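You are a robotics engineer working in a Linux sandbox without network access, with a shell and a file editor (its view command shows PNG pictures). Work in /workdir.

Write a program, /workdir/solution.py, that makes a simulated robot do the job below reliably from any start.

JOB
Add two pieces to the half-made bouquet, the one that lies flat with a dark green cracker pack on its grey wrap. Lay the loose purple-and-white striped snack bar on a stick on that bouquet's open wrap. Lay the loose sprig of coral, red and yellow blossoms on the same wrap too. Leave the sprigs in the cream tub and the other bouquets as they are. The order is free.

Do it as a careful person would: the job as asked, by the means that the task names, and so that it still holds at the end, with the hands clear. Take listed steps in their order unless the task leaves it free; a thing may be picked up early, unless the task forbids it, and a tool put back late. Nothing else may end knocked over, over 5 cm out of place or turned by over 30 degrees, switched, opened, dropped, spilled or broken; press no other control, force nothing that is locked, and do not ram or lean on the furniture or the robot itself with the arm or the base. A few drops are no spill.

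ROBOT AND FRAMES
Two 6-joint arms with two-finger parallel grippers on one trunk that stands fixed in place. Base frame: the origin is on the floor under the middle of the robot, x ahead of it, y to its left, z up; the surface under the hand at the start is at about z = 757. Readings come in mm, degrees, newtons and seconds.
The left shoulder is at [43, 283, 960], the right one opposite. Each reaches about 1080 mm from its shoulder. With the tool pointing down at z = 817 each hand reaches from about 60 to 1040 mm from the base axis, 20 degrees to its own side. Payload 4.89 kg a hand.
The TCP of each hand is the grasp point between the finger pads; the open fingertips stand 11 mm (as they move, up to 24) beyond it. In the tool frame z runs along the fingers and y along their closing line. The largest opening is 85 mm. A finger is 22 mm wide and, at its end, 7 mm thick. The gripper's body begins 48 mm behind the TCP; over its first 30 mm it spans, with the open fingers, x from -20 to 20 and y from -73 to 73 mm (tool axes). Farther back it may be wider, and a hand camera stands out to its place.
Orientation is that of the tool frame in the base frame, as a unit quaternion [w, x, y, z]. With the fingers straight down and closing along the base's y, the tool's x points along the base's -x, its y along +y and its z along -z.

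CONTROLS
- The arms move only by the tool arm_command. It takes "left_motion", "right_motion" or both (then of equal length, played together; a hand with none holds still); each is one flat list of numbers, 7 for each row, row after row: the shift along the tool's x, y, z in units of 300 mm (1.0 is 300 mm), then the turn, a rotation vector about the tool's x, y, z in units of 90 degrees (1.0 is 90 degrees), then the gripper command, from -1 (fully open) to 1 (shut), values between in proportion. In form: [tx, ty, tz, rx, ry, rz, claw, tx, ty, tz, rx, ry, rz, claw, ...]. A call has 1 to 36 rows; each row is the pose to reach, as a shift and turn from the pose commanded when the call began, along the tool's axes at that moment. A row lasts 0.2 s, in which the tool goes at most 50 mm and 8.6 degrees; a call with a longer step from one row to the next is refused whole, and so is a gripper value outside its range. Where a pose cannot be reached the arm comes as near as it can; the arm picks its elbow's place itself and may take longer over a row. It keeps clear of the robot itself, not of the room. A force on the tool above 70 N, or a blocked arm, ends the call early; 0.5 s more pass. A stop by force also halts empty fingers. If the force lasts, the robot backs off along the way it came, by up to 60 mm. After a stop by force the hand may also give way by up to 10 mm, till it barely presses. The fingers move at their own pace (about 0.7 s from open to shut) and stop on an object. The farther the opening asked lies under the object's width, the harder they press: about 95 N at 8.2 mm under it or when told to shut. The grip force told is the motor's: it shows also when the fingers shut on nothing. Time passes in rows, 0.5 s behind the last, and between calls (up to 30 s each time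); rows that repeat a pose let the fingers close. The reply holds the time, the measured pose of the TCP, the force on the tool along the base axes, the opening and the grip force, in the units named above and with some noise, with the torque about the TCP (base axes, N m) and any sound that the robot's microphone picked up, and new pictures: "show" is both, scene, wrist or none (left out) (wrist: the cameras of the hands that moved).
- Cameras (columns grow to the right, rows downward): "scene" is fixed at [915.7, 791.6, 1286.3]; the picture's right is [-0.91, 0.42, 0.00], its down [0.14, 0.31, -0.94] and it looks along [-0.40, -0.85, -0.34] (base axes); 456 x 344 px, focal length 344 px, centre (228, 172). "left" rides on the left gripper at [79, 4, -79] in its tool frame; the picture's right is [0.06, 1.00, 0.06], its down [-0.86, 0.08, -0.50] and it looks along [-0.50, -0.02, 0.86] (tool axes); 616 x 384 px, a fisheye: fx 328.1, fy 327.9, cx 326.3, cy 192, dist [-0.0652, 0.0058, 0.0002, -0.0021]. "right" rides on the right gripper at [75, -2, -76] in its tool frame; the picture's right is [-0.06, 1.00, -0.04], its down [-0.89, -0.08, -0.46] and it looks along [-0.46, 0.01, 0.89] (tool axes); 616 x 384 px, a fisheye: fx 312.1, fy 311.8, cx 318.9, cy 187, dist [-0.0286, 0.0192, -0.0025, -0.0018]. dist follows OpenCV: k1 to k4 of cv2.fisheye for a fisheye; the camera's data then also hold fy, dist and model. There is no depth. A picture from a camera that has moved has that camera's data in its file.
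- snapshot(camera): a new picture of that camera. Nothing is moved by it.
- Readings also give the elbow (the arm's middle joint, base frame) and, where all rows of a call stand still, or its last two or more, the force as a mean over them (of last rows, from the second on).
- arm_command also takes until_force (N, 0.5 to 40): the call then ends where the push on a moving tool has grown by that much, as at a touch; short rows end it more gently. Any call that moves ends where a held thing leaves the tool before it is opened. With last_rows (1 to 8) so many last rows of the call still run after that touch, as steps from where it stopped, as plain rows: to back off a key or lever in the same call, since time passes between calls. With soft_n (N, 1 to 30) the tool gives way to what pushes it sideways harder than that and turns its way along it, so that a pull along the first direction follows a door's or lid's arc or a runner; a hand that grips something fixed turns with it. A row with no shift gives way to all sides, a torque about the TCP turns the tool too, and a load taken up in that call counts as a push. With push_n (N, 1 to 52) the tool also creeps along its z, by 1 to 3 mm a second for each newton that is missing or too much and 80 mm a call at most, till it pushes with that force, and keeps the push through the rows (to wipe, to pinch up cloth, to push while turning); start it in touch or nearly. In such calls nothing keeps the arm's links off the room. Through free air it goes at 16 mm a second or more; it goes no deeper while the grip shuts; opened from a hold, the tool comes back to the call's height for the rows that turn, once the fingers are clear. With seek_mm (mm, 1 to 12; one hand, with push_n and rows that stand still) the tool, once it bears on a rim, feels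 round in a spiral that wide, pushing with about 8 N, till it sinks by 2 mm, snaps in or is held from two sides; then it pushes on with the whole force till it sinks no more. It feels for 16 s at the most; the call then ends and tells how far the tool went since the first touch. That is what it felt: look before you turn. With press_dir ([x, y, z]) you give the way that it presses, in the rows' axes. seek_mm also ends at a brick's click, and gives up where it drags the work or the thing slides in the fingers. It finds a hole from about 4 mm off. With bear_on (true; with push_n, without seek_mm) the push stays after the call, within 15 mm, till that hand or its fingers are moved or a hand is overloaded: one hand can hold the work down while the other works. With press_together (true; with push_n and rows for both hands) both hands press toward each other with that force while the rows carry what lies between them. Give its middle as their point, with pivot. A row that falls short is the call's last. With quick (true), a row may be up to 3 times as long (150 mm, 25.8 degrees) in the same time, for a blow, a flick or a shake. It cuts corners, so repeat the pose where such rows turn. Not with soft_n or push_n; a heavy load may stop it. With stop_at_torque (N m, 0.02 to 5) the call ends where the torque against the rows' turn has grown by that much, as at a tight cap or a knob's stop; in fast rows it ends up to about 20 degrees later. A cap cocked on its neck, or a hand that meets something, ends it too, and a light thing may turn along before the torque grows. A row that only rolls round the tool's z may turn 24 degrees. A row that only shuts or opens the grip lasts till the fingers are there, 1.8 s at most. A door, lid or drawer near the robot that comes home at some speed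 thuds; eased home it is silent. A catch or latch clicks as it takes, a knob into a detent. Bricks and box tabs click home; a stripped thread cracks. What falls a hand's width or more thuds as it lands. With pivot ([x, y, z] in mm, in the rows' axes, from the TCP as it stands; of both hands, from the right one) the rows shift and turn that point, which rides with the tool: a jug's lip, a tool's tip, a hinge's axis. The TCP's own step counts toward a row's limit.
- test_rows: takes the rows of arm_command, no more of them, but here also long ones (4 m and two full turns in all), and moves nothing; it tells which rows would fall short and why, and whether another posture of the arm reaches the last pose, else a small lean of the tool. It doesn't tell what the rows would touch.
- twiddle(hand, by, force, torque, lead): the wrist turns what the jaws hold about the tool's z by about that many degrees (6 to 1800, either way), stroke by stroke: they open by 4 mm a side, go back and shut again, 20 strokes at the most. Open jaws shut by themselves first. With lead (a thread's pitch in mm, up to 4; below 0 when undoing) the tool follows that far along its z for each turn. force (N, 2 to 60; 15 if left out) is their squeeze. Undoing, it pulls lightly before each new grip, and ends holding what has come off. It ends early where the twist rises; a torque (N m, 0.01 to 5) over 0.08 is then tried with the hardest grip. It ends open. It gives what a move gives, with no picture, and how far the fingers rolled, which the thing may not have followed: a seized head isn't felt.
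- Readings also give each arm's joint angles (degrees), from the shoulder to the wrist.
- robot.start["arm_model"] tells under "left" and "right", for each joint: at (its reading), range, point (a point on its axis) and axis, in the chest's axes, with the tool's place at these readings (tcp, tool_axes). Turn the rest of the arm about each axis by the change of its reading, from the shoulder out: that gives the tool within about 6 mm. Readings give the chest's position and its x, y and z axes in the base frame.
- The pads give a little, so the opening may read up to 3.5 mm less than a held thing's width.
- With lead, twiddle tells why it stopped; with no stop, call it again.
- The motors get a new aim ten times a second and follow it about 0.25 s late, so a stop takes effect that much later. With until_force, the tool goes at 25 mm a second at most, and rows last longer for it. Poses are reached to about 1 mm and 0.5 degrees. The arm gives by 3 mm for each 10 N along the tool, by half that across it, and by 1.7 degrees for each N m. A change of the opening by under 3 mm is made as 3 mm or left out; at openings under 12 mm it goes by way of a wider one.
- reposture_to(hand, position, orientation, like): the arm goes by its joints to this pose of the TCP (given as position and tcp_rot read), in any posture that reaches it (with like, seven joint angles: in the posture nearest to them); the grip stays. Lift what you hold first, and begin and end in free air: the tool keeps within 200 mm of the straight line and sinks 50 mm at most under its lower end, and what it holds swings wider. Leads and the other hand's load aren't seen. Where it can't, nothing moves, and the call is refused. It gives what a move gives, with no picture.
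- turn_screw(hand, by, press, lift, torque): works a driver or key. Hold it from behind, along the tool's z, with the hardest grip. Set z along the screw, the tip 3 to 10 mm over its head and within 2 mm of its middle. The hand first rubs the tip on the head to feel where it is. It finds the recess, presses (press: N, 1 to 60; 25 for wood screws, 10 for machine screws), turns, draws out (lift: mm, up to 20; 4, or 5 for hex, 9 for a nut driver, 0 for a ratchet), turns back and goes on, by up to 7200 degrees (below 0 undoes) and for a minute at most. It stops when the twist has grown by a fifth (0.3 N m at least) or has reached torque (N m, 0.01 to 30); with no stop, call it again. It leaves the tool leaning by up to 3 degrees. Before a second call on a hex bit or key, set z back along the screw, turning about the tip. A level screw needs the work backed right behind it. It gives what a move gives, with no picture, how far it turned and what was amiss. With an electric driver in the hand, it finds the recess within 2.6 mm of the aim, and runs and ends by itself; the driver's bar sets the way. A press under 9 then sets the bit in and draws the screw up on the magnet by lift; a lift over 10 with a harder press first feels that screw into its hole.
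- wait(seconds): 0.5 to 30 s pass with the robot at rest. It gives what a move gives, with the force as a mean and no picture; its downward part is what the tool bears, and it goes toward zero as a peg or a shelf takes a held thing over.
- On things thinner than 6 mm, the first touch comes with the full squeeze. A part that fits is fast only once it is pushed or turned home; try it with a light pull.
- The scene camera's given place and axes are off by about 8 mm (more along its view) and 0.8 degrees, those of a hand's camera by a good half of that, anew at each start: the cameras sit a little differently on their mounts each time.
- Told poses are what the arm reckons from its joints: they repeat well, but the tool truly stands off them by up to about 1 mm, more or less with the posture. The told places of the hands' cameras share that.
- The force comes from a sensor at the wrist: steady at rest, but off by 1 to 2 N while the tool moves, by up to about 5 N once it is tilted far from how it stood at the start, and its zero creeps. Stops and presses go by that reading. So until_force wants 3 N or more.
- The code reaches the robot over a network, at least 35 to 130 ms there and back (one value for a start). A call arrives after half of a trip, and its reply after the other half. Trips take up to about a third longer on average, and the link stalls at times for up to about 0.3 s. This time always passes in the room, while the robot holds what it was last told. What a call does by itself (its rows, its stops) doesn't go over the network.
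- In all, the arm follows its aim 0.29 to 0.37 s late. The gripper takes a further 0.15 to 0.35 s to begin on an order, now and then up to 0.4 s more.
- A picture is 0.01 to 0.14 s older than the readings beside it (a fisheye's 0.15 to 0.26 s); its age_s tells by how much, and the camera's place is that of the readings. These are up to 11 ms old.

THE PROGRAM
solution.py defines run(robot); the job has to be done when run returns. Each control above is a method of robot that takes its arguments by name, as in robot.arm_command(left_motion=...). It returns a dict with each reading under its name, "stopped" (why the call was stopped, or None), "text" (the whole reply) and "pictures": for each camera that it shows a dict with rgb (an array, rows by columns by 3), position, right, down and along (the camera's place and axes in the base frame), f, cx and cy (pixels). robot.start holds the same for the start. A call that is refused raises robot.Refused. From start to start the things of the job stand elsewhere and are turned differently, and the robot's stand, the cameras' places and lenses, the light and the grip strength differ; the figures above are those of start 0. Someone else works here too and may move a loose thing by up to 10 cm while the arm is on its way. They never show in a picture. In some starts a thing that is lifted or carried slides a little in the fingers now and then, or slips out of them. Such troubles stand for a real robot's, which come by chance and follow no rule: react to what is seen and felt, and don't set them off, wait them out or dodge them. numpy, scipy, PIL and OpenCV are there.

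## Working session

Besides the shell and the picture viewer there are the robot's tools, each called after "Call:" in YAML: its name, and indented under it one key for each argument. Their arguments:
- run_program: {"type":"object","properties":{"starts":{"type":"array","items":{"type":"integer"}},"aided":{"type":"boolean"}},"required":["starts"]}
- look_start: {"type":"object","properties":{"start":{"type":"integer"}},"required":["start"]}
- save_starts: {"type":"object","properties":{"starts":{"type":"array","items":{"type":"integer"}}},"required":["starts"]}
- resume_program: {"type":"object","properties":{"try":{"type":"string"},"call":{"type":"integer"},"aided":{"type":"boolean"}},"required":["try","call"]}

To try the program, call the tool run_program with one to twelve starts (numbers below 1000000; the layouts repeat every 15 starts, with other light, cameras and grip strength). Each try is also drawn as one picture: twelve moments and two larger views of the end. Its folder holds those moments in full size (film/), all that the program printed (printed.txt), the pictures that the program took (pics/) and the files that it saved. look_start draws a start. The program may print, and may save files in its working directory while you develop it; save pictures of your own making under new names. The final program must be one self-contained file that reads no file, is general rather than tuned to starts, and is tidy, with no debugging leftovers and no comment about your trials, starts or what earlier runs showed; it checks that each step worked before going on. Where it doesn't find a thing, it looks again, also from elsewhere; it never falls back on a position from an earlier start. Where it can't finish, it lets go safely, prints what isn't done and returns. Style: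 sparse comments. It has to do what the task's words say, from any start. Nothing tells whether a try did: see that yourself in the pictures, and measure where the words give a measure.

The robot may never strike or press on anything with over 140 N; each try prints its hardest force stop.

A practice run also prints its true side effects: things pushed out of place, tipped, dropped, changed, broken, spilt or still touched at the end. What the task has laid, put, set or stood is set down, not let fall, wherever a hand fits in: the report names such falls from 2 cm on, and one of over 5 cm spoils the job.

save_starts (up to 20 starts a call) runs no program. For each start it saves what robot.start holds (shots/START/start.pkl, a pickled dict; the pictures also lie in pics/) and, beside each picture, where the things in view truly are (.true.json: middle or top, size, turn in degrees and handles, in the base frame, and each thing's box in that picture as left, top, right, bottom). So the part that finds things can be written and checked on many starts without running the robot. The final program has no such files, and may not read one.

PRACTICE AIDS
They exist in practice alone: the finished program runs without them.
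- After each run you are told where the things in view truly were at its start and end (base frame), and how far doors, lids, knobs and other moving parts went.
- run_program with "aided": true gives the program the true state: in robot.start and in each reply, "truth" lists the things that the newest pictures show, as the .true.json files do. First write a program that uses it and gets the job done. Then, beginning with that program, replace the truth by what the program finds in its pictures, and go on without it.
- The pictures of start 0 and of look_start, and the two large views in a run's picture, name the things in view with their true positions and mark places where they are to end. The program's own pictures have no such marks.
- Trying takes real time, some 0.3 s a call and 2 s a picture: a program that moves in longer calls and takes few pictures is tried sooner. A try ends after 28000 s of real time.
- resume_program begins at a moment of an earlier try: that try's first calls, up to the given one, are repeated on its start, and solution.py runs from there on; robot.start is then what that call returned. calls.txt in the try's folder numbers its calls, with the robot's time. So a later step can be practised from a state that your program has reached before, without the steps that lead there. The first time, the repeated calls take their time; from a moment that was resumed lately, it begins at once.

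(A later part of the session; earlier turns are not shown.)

Call:
run_program:
  starts: [200010,200011,200012,200013,200014,200015,200016,200017,200018,200019,200020,200021]
  aided: false

```text
start 200010: the program ran to its end; ended at 177 s after 105 calls; force stops 0; side effects: none; picture: runs/043_start200010/film.png
truly, at the start (base frame, mm): coconut bar on a stick middle [325.0, 112.0, 765.0], turned 105.0 degrees; half-made bouquet middle [976.0, -145.0, 780.0], turned -32.0 degrees; coral blossom sprig middle [329.0, -275.0, 771.0], turned -107.0 degrees; orange carrying handle middle [544.0, -387.0, 830.0], turned to -0.0 degrees (shut 0.0, open 95.0); craft case lid middle [533.0, -386.0, 818.0], turned to -0.0 degrees (shut 0.0, open 112.0); orange clasp middle [476.0, -382.0, 802.0], turned to -0.0 degrees (shut 0.0, open 80.0); craft case middle [531.0, -386.0, 784.0], turned -94.0 degrees; card trimming middle [615.0, -410.0, 760.0], turned 75.0 degrees; card trimming middle [628.0, -412.0, 760.0], turned 53.0 degrees; dark grey film offcut middle [639.0, -454.0, 758.0], its own corners [[626.0, -433.0, 757.0], [629.0, -476.0, 757.0], [652.0, -475.0, 759.0], [649.0, -432.0, 758.0]], 100% lying open; card trimming middle [621.0, -387.0, 760.0], turned -19.0 degrees; card trimming middle [644.0, -381.0, 760.0], turned -78.0 degrees; grey film offcut middle [644.0, -387.0, 758.0], its own corners [[627.0, -360.0, 757.0], [632.0, -415.0, 761.0], [662.0, -414.0, 757.0], [658.0, -358.0, 757.0]], 100% lying open; card trimming middle [645.0, -379.0, 761.0], turned -5.0 degrees; card trimming middle [620.0, -361.0, 760.0], turned -27.0 degrees; pink film offcut middle [607.0, -356.0, 757.0], its own corners [[600.0, -348.0, 757.0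], [602.0, -365.0, 757.0], [613.0, -365.0, 757.0], [612.0, -347.0, 757.0]], 100% lying open
truly, at the end (base frame, mm): coconut bar on a stick middle [947.0, -132.0, 785.0], turned -65.0 degrees; half-made bouquet middle [977.0, -140.0, 780.0], turned -36.0 degrees; coral blossom sprig middle [989.0, -172.0, 784.0], turned 11.0 degrees; lobed leaf sprig middle [820.0, -51.0, 813.0], turned -2.0 degrees; jasmine sprig middle [864.0, -30.0, 819.0], turned 15.0 degrees; cream flower tub middle [821.0, 2.0, 804.0], turned -75.0 degrees; lilac blossom sprig middle [862.0, 21.0, 811.0], turned -65.0 degrees; white blossom sprig middle [816.0, 35.0, 797.0], turned 49.0 degrees; long foliage bunch middle [828.0, -27.0, 779.0], turned -75.0 degrees; short foliage bunch middle [848.0, 43.0, 774.0], turned -75.0 degrees; short skewer middle [875.0, -131.0, 759.0], turned -147.0 degrees; short skewer middle [903.0, -148.0, 759.0], turned -168.0 degrees; pink play banknote middle [796.0, -234.0, 758.0], its own corners [[710.0, -235.0, 757.0], [738.0, -297.0, 757.0], [883.0, -233.0, 757.0], [855.0, -171.0, 757.0]], 100% lying open; piece of cardboard middle [825.0, 198.0, 759.0], turned -94.0 degrees; card trimming middle [639.0, -287.0, 760.0], turned 27.0 degrees; coconut bar bouquet middle [1162.0, -149.0, 927.0], turned -90.0 degrees
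truly, parts that move: orange carrying handle turns from 0 (shut) to 95 (open) degrees: -0 at the start, -0 to -0 on the way, -0 at the end; craft case lid turns from 0 (shut) to 112 (open) degrees: -0 at the start, -0 to -0 on the way, -0 at the end; orange clasp turns from 0 (shut) to 80 (open) degrees: -0 at the start, -0 to -0 on the way, -0 at the end

start 200011: the program ran to its end; ended at 166 s after 105 calls; force stops 0; side effects: none; picture: runs/043_start200011/film.png
truly, at the start (base frame, mm): coconut bar on a stick middle [309.0, -82.0, 667.0], turned 178.0 degrees; half-made bouquet middle [912.0, -34.0, 681.0], turned -23.0 degrees; coral blossom sprig middle [482.0, -112.0, 673.0], turned -135.0 degrees; dark grey film offcut middle [661.0, -349.0, 661.0], its own corners [[646.0, -333.0, 661.0], [656.0, -370.0, 661.0], [676.0, -365.0, 661.0], [666.0, -328.0, 661.0]], 100% lying open; card trimming middle [646.0, -314.0, 663.0], turned 61.0 degrees; card trimming middle [635.0, -314.0, 663.0], turned 84.0 degrees; orange carrying handle middle [510.0, -289.0, 724.0], turned to -0.0 degrees (shut 0.0, open 95.0); cream film offcut middle [621.0, -304.0, 661.0], its own corners [[612.0, -292.0, 661.0], [623.0, -319.0, 661.0], [631.0, -316.0, 661.0], [620.0, -289.0, 661.0]], 100% lying open; card trimming middle [637.0, -293.0, 663.0], turned -10.0 degrees; card trimming middle [656.0, -285.0, 663.0], turned -69.0 degrees; grey film offcut middle [657.0, -290.0, 661.0], its own corners [[638.0, -269.0, 661.0], [649.0, -317.0, 661.0], [676.0, -311.0, 661.0], [665.0, -263.0, 661.0]], 100% lying open; card trimming middle [656.0, -283.0, 664.0], turned 4.0 degrees; craft case lid middle [500.0, -290.0, 714.0], turned to -0.0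 degrees (shut 0.0, open 112.0); card trimming middle [633.0, -270.0, 663.0], turned -18.0 degrees; pink film offcut middle [620.0, -268.0, 661.0], its own corners [[614.0, -262.0, 661.0], [617.0, -277.0, 661.0], [627.0, -274.0, 661.0], [623.0, -259.0, 661.0]], 100% lying open; blue tape dispenser middle [821.0, -417.0, 670.0], turned -85.0 degrees
truly, at the end (base frame, mm): coconut bar on a stick middle [887.0, -33.0, 686.0], turned -60.0 degrees; half-made bouquet middle [914.0, -33.0, 681.0], turned -26.0 degrees; coral blossom sprig middle [923.0, -73.0, 685.0], turned -159.0 degrees; jasmine sprig middle [799.0, 51.0, 715.0], turned 23.0 degrees; lobed leaf sprig middle [766.0, 30.0, 707.0], turned 16.0 degrees; jasmine wafer bouquet middle [1029.0, -167.0, 793.0], turned -106.0 degrees; coconut bar bouquet middle [1074.0, -12.0, 810.0], turned -81.0 degrees; lilac blossom sprig middle [791.0, 95.0, 708.0], turned -55.0 degrees; cream flower tub middle [757.0, 73.0, 702.0], turned -66.0 degrees; long foliage bunch middle [767.0, 48.0, 679.0], turned -66.0 degrees; short skewer middle [823.0, -35.0, 662.0], turned -138.0 degrees; white blossom sprig middle [749.0, 101.0, 695.0], turned 57.0 degrees; short skewer middle [850.0, -48.0, 662.0], turned -159.0 degrees; pink play banknote middle [768.0, -136.0, 661.0], its own corners [[694.0, -148.0, 661.0], [726.0, -199.0, 661.0], [843.0, -123.0, 661.0], [811.0, -73.0, 661.0]], 100% lying open; cream wafer bouquet middle [1104.0, -185.0, 801.0], turned -83.0 degrees; short foliage bunch middle [775.0, 112.0, 675.0], turned -66.0 degrees
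truly, parts that move: orange carrying handle turns from 0 (shut) to 95 (open) degrees: -0 at the start, -0 to -0 on the way, -0 at the end; craft case lid turns from 0 (shut) to 112 (open) degrees: -0 at the start, -0 to -0 on the way, -0 at the end; orange clasp turns from 0 (shut) to 80 (open) degrees: -0 at the start, -0 to -0 on the way, -0 at the end

start 200012: the program ran to its end; ended at 477 s after 369 calls; force stops 0; side effects: none; picture: runs/043_start200012/film.png
truly, at the start (base frame, mm): coconut bar on a stick middle [468.0, 219.0, 779.0], turned -162.0 degrees; half-made bouquet middle [1024.0, -15.0, 795.0], turned -30.0 degrees; coral blossom sprig middle [343.0, -108.0, 786.0], turned -73.0 degrees; orange carrying handle middle [554.0, -257.0, 843.0], turned to -0.0 degrees (shut 0.0, open 95.0); craft case lid middle [545.0, -263.0, 831.0], turned to -0.0 degrees (shut 0.0, open 112.0); orange clasp middle [498.0, -293.0, 815.0], turned to -0.0 degrees (shut 0.0, open 80.0); craft case middle [543.0, -264.0, 798.0], turned -57.0 degrees; beige film offcut middle [653.0, -210.0, 771.0], its own corners [[645.0, -195.0, 771.0], [648.0, -226.0, 771.0], [662.0, -225.0, 771.0], [659.0, -193.0, 771.0]], 100% lying open; card trimming middle [666.0, -184.0, 773.0], turned 65.0 degrees; pink film offcut middle [656.0, -244.0, 771.0], its own corners [[649.0, -235.0, 771.0], [651.0, -253.0, 771.0], [663.0, -252.0, 771.0], [661.0, -234.0, 771.0]], 100% lying open; card trimming middle [687.0, -172.0, 774.0], turned 29.0 degrees; card trimming middle [670.0, -248.0, 774.0], turned -25.0 degrees; card trimming middle [685.0, -226.0, 774.0], turned -10.0 degrees; card trimming middle [695.0, -197.0, 774.0], turned -54.0 degrees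; cream film offcut middle [655.0, -283.0, 771.0], its own corners [[649.0, -267.0, 771.0], [652.0, -301.0, 771.0], [661.0, -300.0, 771.0], [659.0, -266.0, 771.0]], 100% lying open; green film offcut middle [698.0, -205.0, 772.0], its own corners [[681.0, -184.0, 773.0], [687.0, -229.0, 771.0], [715.0, -227.0, 772.0], [710.0, -180.0, 771.0]], 100% lying open
truly, at the end (base frame, mm): coconut bar on a stick middle [803.0, -144.0, 774.0], turned 154.0 degrees; half-made bouquet middle [1015.0, -7.0, 795.0], turned -28.0 degrees; coral blossom sprig middle [1035.0, -64.0, 801.0], turned -160.0 degrees; lobed leaf sprig middle [872.0, 74.0, 835.0], turned -15.0 degrees; pink play banknote middle [837.0, -113.0, 772.0], its own corners [[750.0, -102.0, 771.0], [769.0, -169.0, 771.0], [924.0, -125.0, 771.0], [905.0, -58.0, 771.0]], 100% lying open; jasmine sprig middle [906.0, 98.0, 834.0], turned 16.0 degrees; short skewer middle [921.0, -4.0, 773.0], turned -145.0 degrees; cream flower tub middle [861.0, 129.0, 819.0], turned -73.0 degrees; card trimming middle [688.0, -173.0, 774.0], turned 35.0 degrees; long foliage bunch middle [869.0, 99.0, 793.0], turned -73.0 degrees; short skewer middle [950.0, -23.0, 773.0], turned -165.0 degrees; card trimming middle [695.0, -197.0, 774.0], turned -54.0 degrees; card trimming middle [667.0, -187.0, 774.0], turned 49.0 degrees; green film offcut middle [698.0, -205.0, 772.0], its own corners [[681.0, -184.0, 772.0], [687.0, -229.0, 771.0], [715.0, -227.0, 772.0], [710.0, -180.0, 771.0]], 100% lying open; card trimming middle [681.0, -211.0, 773.0], turned -25.0 degrees; white blossom sprig middle [855.0, 162.0, 811.0], turned 50.0 degrees
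truly, parts that move: orange carrying handle turns from 0 (shut) to 95 (open) degrees: -0 at the start, -0 to -0 on the way, -0 at the end; craft case lid turns from 0 (shut) to 112 (open) degrees: -0 at the start, -0 to -0 on the way, -0 at the end; orange clasp turns from 0 (shut) to 80 (open) degrees: -0 at the start, -0 to -0 on the way, -0 at the end
Not done: the snack bar was not seen on the bouquet's wrap.

start 200013: the program ran to its end; ended at 173 s after 106 calls; force stops 0; side effects: none; picture: runs/043_start200013/film.png
truly, at the start (base frame, mm): coconut bar on a stick middle [482.0, 132.0, 774.0], turned -20.0 degrees; half-made bouquet middle [998.0, -201.0, 789.0], turned -30.0 degrees; coral blossom sprig middle [347.0, -195.0, 780.0], turned 104.0 degrees; orange carrying handle middle [507.0, -450.0, 838.0], turned to -0.0 degrees (shut 0.0, open 95.0); craft case lid middle [498.0, -456.0, 826.0], turned to -0.0 degrees (shut 0.0, open 112.0); orange clasp middle [451.0, -487.0, 810.0], turned to -0.0 degrees (shut 0.0, open 80.0); craft case middle [497.0, -457.0, 792.0], turned -57.0 degrees; beige film offcut middle [636.0, -397.0, 766.0], its own corners [[627.0, -383.0, 766.0], [631.0, -413.0, 766.0], [645.0, -412.0, 766.0], [641.0, -381.0, 766.0]], 100% lying open; card trimming middle [649.0, -371.0, 768.0], turned 65.0 degrees; pink film offcut middle [639.0, -431.0, 766.0], its own corners [[633.0, -423.0, 766.0], [635.0, -440.0, 766.0], [646.0, -439.0, 766.0], [644.0, -421.0, 766.0]], 100% lying open; card trimming middle [668.0, -360.0, 768.0], turned 30.0 degrees; card trimming middle [667.0, -414.0, 769.0], turned -7.0 degrees; cream film offcut middle [638.0, -470.0, 766.0], its own corners [[632.0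, -454.0, 766.0], [636.0, -487.0, 766.0], [645.0, -486.0, 766.0], [641.0, -452.0, 766.0]], 100% lying open; card trimming middle [677.0, -384.0, 768.0], turned -54.0 degrees; green film offcut middle [679.0, -392.0, 767.0], its own corners [[661.0, -371.0, 766.0], [669.0, -416.0, 766.0], [697.0, -412.0, 766.0], [689.0, -366.0, 766.0]], 100% lying open; card trimming middle [655.0, -460.0, 768.0], turned -16.0 degrees
truly, at the end (base frame, mm): coconut bar on a stick middle [966.0, -191.0, 794.0], turned -64.0 degrees; half-made bouquet middle [999.0, -198.0, 789.0], turned -32.0 degrees; coral blossom sprig middle [1004.0, -251.0, 795.0], turned -156.0 degrees; lobed leaf sprig middle [841.0, -114.0, 822.0], turned 2.0 degrees; jasmine sprig middle [880.0, -91.0, 827.0], turned 17.0 degrees; cream flower tub middle [836.0, -61.0, 813.0], turned -72.0 degrees; white blossom sprig middle [830.0, -28.0, 805.0], turned 51.0 degrees; lilac blossom sprig middle [876.0, -40.0, 820.0], turned -61.0 degrees; long foliage bunch middle [844.0, -90.0, 787.0], turned -73.0 degrees; short foliage bunch middle [861.0, -19.0, 782.0], turned -72.0 degrees; short skewer middle [897.0, -191.0, 767.0], turned -144.0 degrees; short skewer middle [926.0, -209.0, 767.0], turned -165.0 degrees; piece of cardboard middle [844.0, 138.0, 767.0], turned -91.0 degrees; blue tape roll middle [1001.0, 57.0, 772.0], turned -102.0 degrees; pink play banknote middle [823.0, -298.0, 767.0], its own corners [[737.0, -304.0, 766.0], [768.0, -365.0, 766.0], [909.0, -293.0, 766.0], [879.0, -232.0, 766.0]], 100% lying open; torn carton flap middle [819.0, 215.0, 767.0], turned -80.0 degrees
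truly, parts that move: orange carrying handle turns from 0 (shut) to 95 (open) degrees: -0 at the start, -0 to -0 on the way, -0 at the end; craft case lid turns from 0 (shut) to 112 (open) degrees: -0 at the start, -0 to -0 on the way, -0 at the end; orange clasp turns from 0 (shut) to 80 (open) degrees: -0 at the start, -0 to -0 on the way, -0 at the end

start 200014: the program ran to its end; ended at 193 s after 124 calls; force stops 0; side effects: none; picture: runs/043_start200014/film.png
truly, at the start (base frame, mm): coconut bar on a stick middle [357.0, 245.0, 684.0], turned 92.0 degrees; half-made bouquet middle [890.0, 10.0, 697.0], turned -26.0 degrees; coral blossom sprig middle [436.0, 32.0, 690.0], turned -109.0 degrees; sealed wafer carton middle [750.0, 447.0, 744.0], turned -101.0 degrees; piece of cardboard middle [733.0, 304.0, 678.0], turned -88.0 degrees; orange carrying handle middle [484.0, -251.0, 739.0], turned to -0.0 degrees (shut 0.0, open 95.0); craft case lid middle [478.0, -258.0, 729.0], turned to -0.0 degrees (shut 0.0, open 112.0); white blossom sprig middle [730.0, 155.0, 712.0], turned 55.0 degrees; card trimming middle [587.0, -161.0, 679.0], turned 69.0 degrees; card trimming middle [604.0, -150.0, 679.0], turned 33.0 degrees; beige film offcut middle [577.0, -185.0, 677.0], its own corners [[568.0, -173.0, 677.0], [573.0, -200.0, 677.0], [586.0, -198.0, 677.0], [581.0, -170.0, 677.0]], 100% lying open; lilac blossom sprig middle [772.0, 147.0, 725.0], turned -58.0 degrees; card trimming middle [613.0, -171.0, 679.0], turned -49.0 degrees; short foliage bunch middle [757.0, 165.0, 692.0], turned -69.0 degrees; green film offcut middle [615.0, -178.0, 677.0], its own corners [[598.0, -161.0, 678.0], [607.0, -200.0, 677.0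], [632.0, -195.0, 677.0], [622.0, -154.0, 677.0]], 100% lying open; card trimming middle [606.0, -198.0, 679.0], turned -3.0 degrees
truly, at the end (base frame, mm): coconut bar on a stick middle [864.0, 14.0, 702.0], turned -64.0 degrees; half-made bouquet middle [891.0, 11.0, 697.0], turned -28.0 degrees; coral blossom sprig middle [900.0, -37.0, 702.0], turned -153.0 degrees; jasmine wafer bouquet middle [1003.0, -130.0, 812.0], turned -109.0 degrees; lobed leaf sprig middle [750.0, 78.0, 734.0], turned -11.0 degrees; coconut bar bouquet middle [1056.0, 25.0, 829.0], turned -84.0 degrees; jasmine sprig middle [778.0, 102.0, 732.0], turned 21.0 degrees; cream wafer bouquet middle [1078.0, -152.0, 820.0], turned -85.0 degrees; pink play banknote middle [739.0, -87.0, 677.0], its own corners [[662.0, -96.0, 677.0], [693.0, -149.0, 677.0], [815.0, -77.0, 677.0], [785.0, -25.0, 677.0]], 100% lying open; short skewer middle [826.0, -2.0, 678.0], turned -162.0 degrees; short skewer middle [799.0, 13.0, 678.0], turned -141.0 degrees; clear tape roll middle [883.0, -159.0, 682.0], turned -63.0 degrees; spare owl topper middle [908.0, -93.0, 677.0], turned 14.0 degrees; tall cracker bouquet middle [1042.0, -283.0, 816.0], turned -102.0 degrees; lilac blossom sprig middle [772.0, 147.0, 725.0], turned -58.0 degrees; cream flower tub middle [737.0, 126.0, 719.0], turned -69.0 degrees
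truly, parts that move: orange carrying handle turns from 0 (shut) to 95 (open) degrees: -0 at the start, -0 to -0 on the way, -0 at the end; craft case lid turns from 0 (shut) to 112 (open) degrees: -0 at the start, -0 to -0 on the way, -0 at the end; orange clasp turns from 0 (shut) to 80 (open) degrees: -0 at the start, -0 to -0 on the way, -0 at the end

start 200015: the program ran to its end; ended at 303 s after 226 calls; force stops 0; side effects: none; picture: runs/043_start200015/film.png
truly, at the start (base frame, mm): coconut bar on a stick middle [392.0, 332.0, 699.0], turned 122.0 degrees; half-made bouquet middle [893.0, 64.0, 713.0], turned -21.0 degrees; coral blossom sprig middle [296.0, 118.0, 705.0], turned -131.0 degrees; orange carrying handle middle [517.0, -243.0, 759.0], turned to -0.0 degrees (shut 0.0, open 95.0); craft case lid middle [507.0, -242.0, 749.0], turned to -0.0 degrees (shut 0.0, open 112.0); sealed wafer carton middle [687.0, 509.0, 760.0], turned -88.0 degrees; card trimming middle [602.0, -133.0, 694.0], turned 74.0 degrees; card trimming middle [618.0, -120.0, 694.0], turned 38.0 degrees; beige film offcut middle [594.0, -158.0, 692.0], its own corners [[584.0, -146.0, 692.0], [592.0, -173.0, 692.0], [604.0, -170.0, 692.0], [597.0, -143.0, 692.0]], 100% lying open; card trimming middle [629.0, -141.0, 694.0], turned -44.0 degrees; green film offcut middle [632.0, -148.0, 693.0], its own corners [[613.0, -132.0, 694.0], [626.0, -171.0, 692.0], [650.0, -164.0, 695.0], [637.0, -124.0, 692.0]], 100% lying open; orange clasp middle [454.0, -235.0, 733.0], turned to -0.0 degrees (shut 0.0, open 80.0); card trimming middle [624.0, -168.0, 695.0], turned -1.0 degrees; pink film offcut middle [601.0, -187.0, 692.0], its own corners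 [[594.0, -181.0, 692.0], [598.0, -196.0, 692.0], [608.0, -194.0, 692.0], [604.0, -178.0, 692.0]], 100% lying open; card trimming middle [614.0, -189.0, 694.0], turned -16.0 degrees; craft case middle [505.0, -242.0, 717.0], turned -98.0 degrees
truly, at the end (base frame, mm): coconut bar on a stick middle [919.0, 106.0, 712.0], turned 128.0 degrees; half-made bouquet middle [892.0, 65.0, 713.0], turned -22.0 degrees; coral blossom sprig middle [907.0, 24.0, 719.0], turned -155.0 degrees; jasmine wafer bouquet middle [1018.0, -68.0, 829.0], turned -104.0 degrees; lobed leaf sprig middle [747.0, 122.0, 750.0], turned -4.0 degrees; pink play banknote middle [749.0, -46.0, 693.0], its own corners [[672.0, -62.0, 692.0], [708.0, -112.0, 692.0], [825.0, -30.0, 692.0], [790.0, 21.0, 692.0]], 100% lying open; cream wafer bouquet middle [1096.0, -83.0, 836.0], turned -81.0 degrees; coconut bar bouquet middle [1059.0, 93.0, 846.0], turned -79.0 degrees; greeting topper on a stick middle [832.0, -134.0, 694.0], turned -17.0 degrees; tall cracker bouquet middle [1070.0, -218.0, 833.0], turned -97.0 degrees; clear tape roll middle [896.0, -105.0, 697.0], turned -93.0 degrees; jasmine sprig middle [773.0, 147.0, 749.0], turned 25.0 degrees; short skewer middle [829.0, 48.0, 693.0], turned -157.0 degrees; short skewer middle [801.0, 60.0, 693.0], turned -136.0 degrees; spare owl topper middle [920.0, -38.0, 693.0], turned 19.0 degrees; orange ribbon spool middle [845.0, -225.0, 699.0], turned -112.0 degrees
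truly, parts that move: orange carrying handle turns from 0 (shut) to 95 (open) degrees: -0 at the start, -0 to -0 on the way, -0 at the end; craft case lid turns from 0 (shut) to 112 (open) degrees: -0 at the start, -0 to -0 on the way, -0 at the end; orange clasp turns from 0 (shut) to 80 (open) degrees: -0 at the start, -0 to -0 on the way, -0 at the end

start 200016: the program ran to its end; ended at 164 s after 106 calls; force stops 0; side effects: none; picture: runs/043_start200016/film.png
truly, at the start (base frame, mm): coconut bar on a stick middle [441.0, 191.0, 774.0], turned 43.0 degrees; half-made bouquet middle [1007.0, -56.0, 789.0], turned -31.0 degrees; coral blossom sprig middle [508.0, 1.0, 780.0], turned 179.0 degrees; orange carrying handle middle [539.0, -311.0, 838.0], turned to -0.0 degrees (shut 0.0, open 95.0); craft case lid middle [528.0, -309.0, 826.0], turned to -0.0 degrees (shut 0.0, open 112.0); orange clasp middle [473.0, -299.0, 810.0], turned to -0.0 degrees (shut 0.0, open 80.0); beige film offcut middle [632.0, -244.0, 766.0], its own corners [[623.0, -229.0, 766.0], [626.0, -261.0, 766.0], [640.0, -259.0, 766.0], [638.0, -228.0, 766.0]], 100% lying open; craft case middle [527.0, -309.0, 792.0], turned -100.0 degrees; card trimming middle [645.0, -218.0, 768.0], turned 64.0 degrees; pink film offcut middle [634.0, -278.0, 766.0], its own corners [[628.0, -270.0, 766.0], [629.0, -288.0, 766.0], [641.0, -287.0, 766.0], [639.0, -269.0, 766.0]], 100% lying open; card trimming middle [660.0, -247.0, 768.0], turned -22.0 degrees; card trimming middle [648.0, -283.0, 768.0], turned -26.0 degrees; card trimming middle [664.0, -260.0, 769.0], turned -17.0 degrees; card trimming middle [666.0, -207.0, 768.0], turned 28.0 degrees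; card trimming middle [674.0, -233.0, 768.0], turned -54.0 degrees; green film offcut middle [676.0, -239.0, 766.0], its own corners [[658.0, -218.0, 768.0], [665.0, -263.0, 766.0], [694.0, -261.0, 766.0], [686.0, -214.0, 766.0]], 100% lying open
truly, at the end (base frame, mm): coconut bar on a stick middle [979.0, -53.0, 794.0], turned -66.0 degrees; half-made bouquet middle [1006.0, -53.0, 789.0], turned -33.0 degrees; coral blossom sprig middle [1023.0, -88.0, 793.0], turned 14.0 degrees; lobed leaf sprig middle [853.0, 36.0, 829.0], turned -14.0 degrees; jasmine sprig middle [891.0, 60.0, 829.0], turned 15.0 degrees; cream flower tub middle [846.0, 92.0, 814.0], turned -74.0 degrees; pink play banknote middle [826.0, -150.0, 766.0], its own corners [[738.0, -152.0, 766.0], [767.0, -215.0, 766.0], [914.0, -147.0, 766.0], [884.0, -84.0, 766.0]], 100% lying open; long foliage bunch middle [854.0, 62.0, 788.0], turned -74.0 degrees; short skewer middle [904.0, -43.0, 767.0], turned -146.0 degrees; white blossom sprig middle [841.0, 125.0, 806.0], turned 50.0 degrees; lilac blossom sprig middle [888.0, 112.0, 821.0], turned -64.0 degrees; short skewer middle [932.0, -62.0, 767.0], turned -167.0 degrees; card trimming middle [666.0, -207.0, 768.0], turned 28.0 degrees; short foliage bunch middle [873.0, 134.0, 783.0], turned -74.0 degrees; card trimming middle [674.0, -233.0, 768.0], turned -54.0 degrees; card trimming middle [645.0, -218.0, 768.0], turned 64.0 degrees
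truly, parts that move: orange carrying handle turns from 0 (shut) to 95 (open) degrees: -0 at the start, -0 to -0 on the way, -0 at the end; craft case lid turns from 0 (shut) to 112 (open) degrees: -0 at the start, -0 to -0 on the way, -0 at the end; orange clasp turns from 0 (shut) to 80 (open) degrees: -0 at the start, -0 to -0 on the way, -0 at the end

start 200017: the program ran to its end; ended at 164 s after 105 calls; force stops 0; side effects: none; picture: runs/043_start200017/film.png
truly, at the start (base frame, mm): coconut bar on a stick middle [356.0, 330.0, 758.0], turned 155.0 degrees; half-made bouquet middle [996.0, 8.0, 773.0], turned -24.0 degrees; coral blossom sprig middle [382.0, 54.0, 765.0], turned 37.0 degrees; orange carrying handle middle [540.0, -288.0, 821.0], turned to -0.0 degrees (shut 0.0, open 95.0); craft case lid middle [534.0, -297.0, 810.0], turned to -0.0 degrees (shut 0.0, open 112.0); piece of cardboard middle [809.0, 327.0, 752.0], turned -85.0 degrees; torn carton flap middle [763.0, 407.0, 752.0], turned -85.0 degrees; white blossom sprig middle [812.0, 161.0, 790.0], turned 57.0 degrees; sealed wafer carton middle [819.0, 511.0, 825.0], turned -100.0 degrees; craft case middle [533.0, -298.0, 777.0], turned -35.0 degrees; orange clasp middle [502.0, -342.0, 794.0], turned to -0.0 degrees (shut 0.0, open 80.0); cream flower tub middle [821.0, 129.0, 797.0], turned -66.0 degrees; card trimming middle [667.0, -196.0, 752.0], turned 71.0 degrees; beige film offcut middle [658.0, -222.0, 751.0], its own corners [[648.0, -209.0, 751.0], [654.0, -239.0, 751.0], [668.0, -236.0, 751.0], [661.0, -206.0, 751.0]], 100% lying open; short foliage bunch middle [842.0, 173.0, 767.0], turned -67.0 degrees; lilac blossom sprig middle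 [859.0, 154.0, 804.0], turned -55.0 degrees
truly, at the end (base frame, mm): coconut bar on a stick middle [1038.0, 37.0, 773.0], turned 113.0 degrees; half-made bouquet middle [995.0, 9.0, 773.0], turned -24.0 degrees; coral blossom sprig middle [1006.0, -45.0, 781.0], turned -148.0 degrees; lobed leaf sprig middle [834.0, 79.0, 808.0], turned 8.0 degrees; pink play banknote middle [832.0, -106.0, 751.0], its own corners [[748.0, -120.0, 751.0], [784.0, -177.0, 751.0], [917.0, -93.0, 751.0], [881.0, -35.0, 751.0]], 100% lying open; jasmine sprig middle [868.0, 104.0, 811.0], turned 23.0 degrees; short skewer middle [895.0, 7.0, 752.0], turned -138.0 degrees; cream flower tub middle [821.0, 129.0, 797.0], turned -66.0 degrees; long foliage bunch middle [832.0, 102.0, 772.0], turned -67.0 degrees; short skewer middle [925.0, -8.0, 752.0], turned -160.0 degrees; card trimming middle [686.0, -182.0, 753.0], turned 36.0 degrees; lilac blossom sprig middle [859.0, 154.0, 804.0], turned -55.0 degrees; card trimming middle [697.0, -206.0, 753.0], turned -47.0 degrees; white blossom sprig middle [812.0, 161.0, 790.0], turned 57.0 degrees; green film offcut middle [699.0, -213.0, 751.0], its own corners [[679.0, -195.0, 752.0], [692.0, -238.0, 751.0], [719.0, -231.0, 753.0], [705.0, -187.0, 751.0]], 100% lying open; card trimming middle [667.0, -196.0, 752.0], turned 71.0 degrees
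truly, parts that move: orange carrying handle turns from 0 (shut) to 95 (open) degrees: -0 at the start, -0 to -0 on the way, -0 at the end; craft case lid turns from 0 (shut) to 112 (open) degrees: -0 at the start, -0 to -0 on the way, -0 at the end; orange clasp turns from 0 (shut) to 80 (open) degrees: -0 at the start, -0 to -0 on the way, -0 at the end

start 200018: the program ran to its end; ended at 610 s after 395 calls; force stops 0; side effects: bar pick was dropped, not set down; picture: runs/043_start200018/film.png
truly, at the start (base frame, mm): coconut bar on a stick middle [369.0, 329.0, 671.0], turned -59.0 degrees; half-made bouquet middle [901.0, -117.0, 684.0], turned -34.0 degrees; coral blossom sprig middle [325.0, 153.0, 677.0], turned 60.0 degrees; card trimming middle [597.0, -235.0, 666.0], turned 25.0 degrees; card trimming middle [603.0, -257.0, 666.0], turned -57.0 degrees; green film offcut middle [606.0, -263.0, 664.0], its own corners [[593.0, -243.0, 665.0], [594.0, -284.0, 664.0], [619.0, -284.0, 664.0], [618.0, -242.0, 664.0]], 100% lying open; card trimming middle [579.0, -244.0, 666.0], turned 61.0 degrees; card trimming middle [590.0, -269.0, 666.0], turned -26.0 degrees; card trimming middle [593.0, -286.0, 667.0], turned 10.0 degrees; beige film offcut middle [566.0, -266.0, 664.0], its own corners [[559.0, -253.0, 664.0], [560.0, -280.0, 664.0], [573.0, -280.0, 664.0], [572.0, -252.0, 664.0]], 100% lying open; orange carrying handle middle [467.0, -310.0, 726.0], turned to -0.0 degrees (shut 0.0, open 95.0); card trimming middle [578.0, -301.0, 666.0], turned -28.0 degrees; card trimming middle [600.0, -317.0, 667.0], turned -7.0 degrees; pink film offcut middle [566.0, -296.0, 664.0], its own corners [[561.0, -288.0, 664.0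], [562.0, -304.0, 664.0], [572.0, -303.0, 664.0], [571.0, -288.0, 664.0]], 100% lying open; card trimming middle [599.0, -319.0, 667.0], turned -80.0 degrees; pink play banknote middle [739.0, -192.0, 665.0], its own corners [[662.0, -190.0, 664.0], [685.0, -246.0, 664.0], [816.0, -193.0, 664.0], [793.0, -137.0, 664.0]], 100% lying open
truly, at the end (base frame, mm): coconut bar on a stick middle [727.0, -245.0, 666.0], turned 160.0 degrees; half-made bouquet middle [918.0, -119.0, 684.0], turned -35.0 degrees; coral blossom sprig middle [927.0, -173.0, 687.0], turned -166.0 degrees; lobed leaf sprig middle [773.0, -31.0, 721.0], turned -19.0 degrees; jasmine sprig middle [804.0, -12.0, 719.0], turned 13.0 degrees; lilac blossom sprig middle [804.0, 34.0, 712.0], turned -66.0 degrees; cream flower tub middle [767.0, 18.0, 706.0], turned -77.0 degrees; white blossom sprig middle [763.0, 47.0, 699.0], turned 47.0 degrees; long foliage bunch middle [772.0, -8.0, 683.0], turned -77.0 degrees; coconut bar bouquet middle [1067.0, -126.0, 815.0], turned -92.0 degrees; short skewer middle [812.0, -101.0, 665.0], turned -148.0 degrees; jasmine wafer bouquet middle [993.0, -271.0, 799.0], turned -117.0 degrees; short foliage bunch middle [792.0, 53.0, 679.0], turned -77.0 degrees; short skewer middle [837.0, -121.0, 665.0], turned -173.0 degrees; pink play banknote middle [739.0, -193.0, 664.0], its own corners [[662.0, -192.0, 664.0], [686.0, -248.0, 664.0], [816.0, -194.0, 664.0], [792.0, -138.0, 664.0]], 100% lying open; cream wafer bouquet middle [1064.0, -303.0, 806.0], turned -93.0 degrees
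truly, parts that move: orange carrying handle turns from 0 (shut) to 95 (open) degrees: -0 at the start, -0 to -0 on the way, -0 at the end; craft case lid turns from 0 (shut) to 112 (open) degrees: -0 at the start, -0 to -0 on the way, -0 at the end; orange clasp turns from 0 (shut) to 80 (open) degrees: -0 at the start, -0 to -0 on the way, -0 at the end
Not done: the snack bar was not seen on the bouquet's wrap.

start 200019: the program ran to its end; ended at 175 s after 107 calls; force stops 0; side effects: none; picture: runs/043_start200019/film.png
truly, at the start (base frame, mm): coconut bar on a stick middle [515.0, 134.0, 778.0], turned -158.0 degrees; half-made bouquet middle [1050.0, 67.0, 793.0], turned -22.0 degrees; coral blossom sprig middle [400.0, -62.0, 784.0], turned 159.0 degrees; orange carrying handle middle [610.0, -214.0, 842.0], turned to -0.0 degrees (shut 0.0, open 95.0); craft case lid middle [600.0, -211.0, 830.0], turned to -0.0 degrees (shut 0.0, open 112.0); orange clasp middle [545.0, -195.0, 814.0], turned to -0.0 degrees (shut 0.0, open 80.0); craft case middle [598.0, -210.0, 796.0], turned -106.0 degrees; torn carton flap middle [772.0, 472.0, 771.0], turned -87.0 degrees; cream film offcut middle [724.0, -251.0, 770.0], its own corners [[715.0, -235.0, 770.0], [723.0, -269.0, 770.0], [732.0, -267.0, 770.0], [724.0, -233.0, 770.0]], 100% lying open; pink film offcut middle [719.0, -211.0, 770.0], its own corners [[711.0, -204.0, 770.0], [716.0, -221.0, 770.0], [727.0, -219.0, 770.0], [723.0, -201.0, 770.0]], 100% lying open; piece of cardboard middle [850.0, 388.0, 771.0], turned -84.0 degrees; beige film offcut middle [712.0, -178.0, 770.0], its own corners [[701.0, -165.0, 770.0], [709.0, -195.0, 770.0], [722.0, -192.0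, 770.0], [715.0, -161.0, 770.0]], 100% lying open; card trimming middle [737.0, -264.0, 772.0], turned 85.0 degrees; card trimming middle [734.0, -214.0, 772.0], turned -16.0 degrees; card trimming middle [739.0, -239.0, 772.0], turned -9.0 degrees; card trimming middle [750.0, -263.0, 772.0], turned 63.0 degrees
truly, at the end (base frame, mm): coconut bar on a stick middle [1057.0, 101.0, 804.0], turned 124.0 degrees; half-made bouquet middle [1049.0, 68.0, 794.0], turned -22.0 degrees; coral blossom sprig middle [1047.0, 37.0, 804.0], turned 27.0 degrees; card trimming middle [739.0, -136.0, 772.0], turned 37.0 degrees; pink play banknote middle [887.0, -54.0, 770.0], its own corners [[801.0, -71.0, 770.0], [840.0, -128.0, 770.0], [973.0, -37.0, 770.0], [934.0, 20.0, 770.0]], 100% lying open; card trimming middle [751.0, -160.0, 772.0], turned -45.0 degrees; card trimming middle [721.0, -151.0, 772.0], turned 73.0 degrees; green film offcut middle [754.0, -167.0, 770.0], its own corners [[733.0, -150.0, 771.0], [748.0, -193.0, 770.0], [775.0, -185.0, 771.0], [760.0, -140.0, 770.0]], 100% lying open; card trimming middle [739.0, -176.0, 772.0], turned -14.0 degrees; card trimming middle [745.0, -191.0, 773.0], turned 1.0 degrees; lobed leaf sprig middle [883.0, 135.0, 828.0], turned 11.0 degrees; beige film offcut middle [712.0, -178.0, 770.0], its own corners [[701.0, -165.0, 770.0], [709.0, -195.0, 770.0], [722.0, -192.0, 770.0], [715.0, -161.0, 770.0]], 100% lying open; orange carrying handle middle [610.0, -214.0, 842.0], turned to -0.0 degrees (shut 0.0, open 95.0); card trimming middle [734.0, -214.0, 772.0], turned -16.0 degrees; card trimming middle [761.0, -228.0, 774.0], turned 5.0 degrees; pink film offcut middle [719.0, -211.0, 770.0], its own corners [[711.0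, -204.0, 770.0], [716.0, -221.0, 770.0], [727.0, -219.0, 770.0], [723.0, -201.0, 770.0]], 100% lying open
truly, parts that move: orange carrying handle turns from 0 (shut) to 95 (open) degrees: -0 at the start, -0 to -0 on the way, -0 at the end; craft case lid turns from 0 (shut) to 112 (open) degrees: -0 at the start, -0 to -0 on the way, -0 at the end; orange clasp turns from 0 (shut) to 80 (open) degrees: -0 at the start, -0 to -0 on the way, -0 at the end

start 200020: the program ran to its end; ended at 173 s after 107 calls; force stops 0; side effects: none; picture: runs/043_start200020/film.png
truly, at the start (base frame, mm): coconut bar on a stick middle [309.0, 91.0, 765.0], turned 75.0 degrees; half-made bouquet middle [972.0, -142.0, 781.0], turned -31.0 degrees; coral blossom sprig middle [313.0, -91.0, 772.0], turned -170.0 degrees; card trimming middle [644.0, -320.0, 760.0], turned -53.0 degrees; green film offcut middle [645.0, -328.0, 758.0], its own corners [[627.0, -307.0, 758.0], [636.0, -352.0, 757.0], [663.0, -348.0, 762.0], [655.0, -302.0, 757.0]], 100% lying open; card trimming middle [630.0, -334.0, 759.0], turned -22.0 degrees; card trimming middle [634.0, -348.0, 760.0], turned -23.0 degrees; card trimming middle [636.0, -295.0, 760.0], turned 29.0 degrees; card trimming middle [644.0, -388.0, 761.0], turned -3.0 degrees; card trimming middle [616.0, -306.0, 759.0], turned 64.0 degrees; card trimming middle [619.0, -370.0, 760.0], turned -25.0 degrees; card trimming middle [644.0, -390.0, 760.0], turned -77.0 degrees; beige film offcut middle [603.0, -332.0, 757.0], its own corners [[594.0, -317.0, 757.0], [597.0, -348.0, 757.0], [611.0, -347.0, 757.0], [608.0, -316.0, 757.0]], 100% lying open; grey film offcut middle [644.0, -396.0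, 758.0], its own corners [[626.0, -369.0, 757.0], [631.0, -426.0, 757.0], [662.0, -423.0, 757.0], [657.0, -366.0, 757.0]], 100% lying open; pink film offcut middle [605.0, -366.0, 757.0], its own corners [[599.0, -358.0, 757.0], [600.0, -375.0, 757.0], [612.0, -374.0, 757.0], [610.0, -357.0, 757.0]], 100% lying open; card trimming middle [621.0, -396.0, 760.0], turned -18.0 degrees
truly, at the end (base frame, mm): coconut bar on a stick middle [942.0, -133.0, 785.0], turned -63.0 degrees; half-made bouquet middle [973.0, -138.0, 781.0], turned -33.0 degrees; coral blossom sprig middle [983.0, -170.0, 785.0], turned 20.0 degrees; lobed leaf sprig middle [814.0, -52.0, 814.0], turned -1.0 degrees; jasmine sprig middle [856.0, -29.0, 819.0], turned 16.0 degrees; cream flower tub middle [811.0, 2.0, 805.0], turned -74.0 degrees; lilac blossom sprig middle [853.0, 22.0, 812.0], turned -63.0 degrees; white blossom sprig middle [806.0, 35.0, 797.0], turned 50.0 degrees; long foliage bunch middle [819.0, -27.0, 779.0], turned -74.0 degrees; short foliage bunch middle [837.0, 44.0, 774.0], turned -74.0 degrees; short skewer middle [870.0, -130.0, 759.0], turned -146.0 degrees; short skewer middle [898.0, -147.0, 759.0], turned -166.0 degrees; pink play banknote middle [793.0, -237.0, 758.0], its own corners [[706.0, -240.0, 757.0], [736.0, -302.0, 757.0], [880.0, -234.0, 757.0], [851.0, -171.0, 757.0]], 100% lying open; piece of cardboard middle [791.0, 199.0, 759.0], turned -90.0 degrees; coconut bar bouquet middle [1160.0, -141.0, 929.0], turned -89.0 degrees; small blue topper middle [1054.0, 1.0, 758.0], turned 12.0 degrees
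truly, parts that move: orange carrying handle turns from 0 (shut) to 95 (open) degrees: -0 at the start, -0 to -0 on the way, -0 at the end; craft case lid turns from 0 (shut) to 112 (open) degrees: -0 at the start, -0 to -0 on the way, -0 at the end; orange clasp turns from 0 (shut) to 80 (open) degrees: -0 at the start, -0 to -0 on the way, -0 at the end

start 200021: the program ran to its end; ended at 290 s after 185 calls; force stops 0; side effects: none; picture: runs/043_start200021/film.png
truly, at the start (base frame, mm): coconut bar on a stick middle [423.0, 152.0, 699.0], turned 14.0 degrees; half-made bouquet middle [948.0, -34.0, 713.0], turned -28.0 degrees; coral blossom sprig middle [287.0, 42.0, 705.0], turned 75.0 degrees; bamboo skewer middle [735.0, -320.0, 694.0], turned -75.0 degrees; dark grey film offcut middle [660.0, -356.0, 698.0], its own corners [[643.0, -359.0, 703.0], [656.0, -367.0, 695.0], [677.0, -361.0, 694.0], [662.0, -365.0, 710.0]], 66% lying open; card trimming middle [662.0, -275.0, 696.0], turned 0.0 degrees; card trimming middle [661.0, -277.0, 695.0], turned -73.0 degrees; grey film offcut middle [662.0, -282.0, 693.0], its own corners [[644.0, -259.0, 692.0], [652.0, -309.0, 694.0], [680.0, -306.0, 692.0], [672.0, -254.0, 692.0]], 100% lying open; card trimming middle [649.0, -306.0, 694.0], turned 58.0 degrees; orange carrying handle middle [525.0, -301.0, 759.0], turned to -0.0 degrees (shut 0.0, open 95.0); card trimming middle [641.0, -284.0, 694.0], turned -14.0 degrees; card trimming middle [637.0, -306.0, 694.0], turned 80.0 degrees; card trimming middle [638.0, -260.0, 694.0], turned -22.0 degrees; card trimming middle [650.0, -240.0, 695.0], turned -4.0 degrees; cream film offcut middle [621.0, -293.0, 693.0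], its own corners [[611.0, -281.0, 692.0], [624.0, -309.0, 692.0], [632.0, -306.0, 692.0], [618.0, -278.0, 692.0]], 100% lying open; blue tape dispenser middle [824.0, -428.0, 702.0], turned -89.0 degrees
truly, at the end (base frame, mm): coconut bar on a stick middle [922.0, -31.0, 718.0], turned -59.0 degrees; half-made bouquet middle [948.0, -33.0, 713.0], turned -28.0 degrees; coral blossom sprig middle [958.0, -81.0, 720.0], turned -152.0 degrees; lobed leaf sprig middle [806.0, 40.0, 750.0], turned -7.0 degrees; jasmine sprig middle [835.0, 64.0, 749.0], turned 19.0 degrees; cream flower tub middle [794.0, 90.0, 736.0], turned -70.0 degrees; lilac blossom sprig middle [830.0, 110.0, 742.0], turned -59.0 degrees; long foliage bunch middle [802.0, 63.0, 712.0], turned -71.0 degrees; pink play banknote middle [790.0, -129.0, 693.0], its own corners [[711.0, -137.0, 692.0], [741.0, -192.0, 692.0], [869.0, -122.0, 692.0], [839.0, -66.0, 692.0]], 100% lying open; short skewer middle [854.0, -28.0, 694.0], turned -142.0 degrees; jasmine wafer bouquet middle [1061.0, -181.0, 832.0], turned -110.0 degrees; short skewer middle [882.0, -44.0, 694.0], turned -164.0 degrees; white blossom sprig middle [787.0, 120.0, 729.0], turned 53.0 degrees; coconut bar bouquet middle [1119.0, -23.0, 849.0], turned -85.0 degrees; short foliage bunch middle [815.0, 129.0, 707.0], turned -70.0 degrees; greeting topper on a stick middle [865.0, -227.0, 694.0], turned -23.0 degrees
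truly, parts that move: orange carrying handle turns from 0 (shut) to 95 (open) degrees: -0 at the start, -0 to -0 on the way, -0 at the end; craft case lid turns from 0 (shut) to 112 (open) degrees: -0 at the start, -0 to -0 on the way, -0 at the end; orange clasp turns from 0 (shut) to 80 (open) degrees: -0 at the start, -0 to -0 on the way, -0 at the end
```

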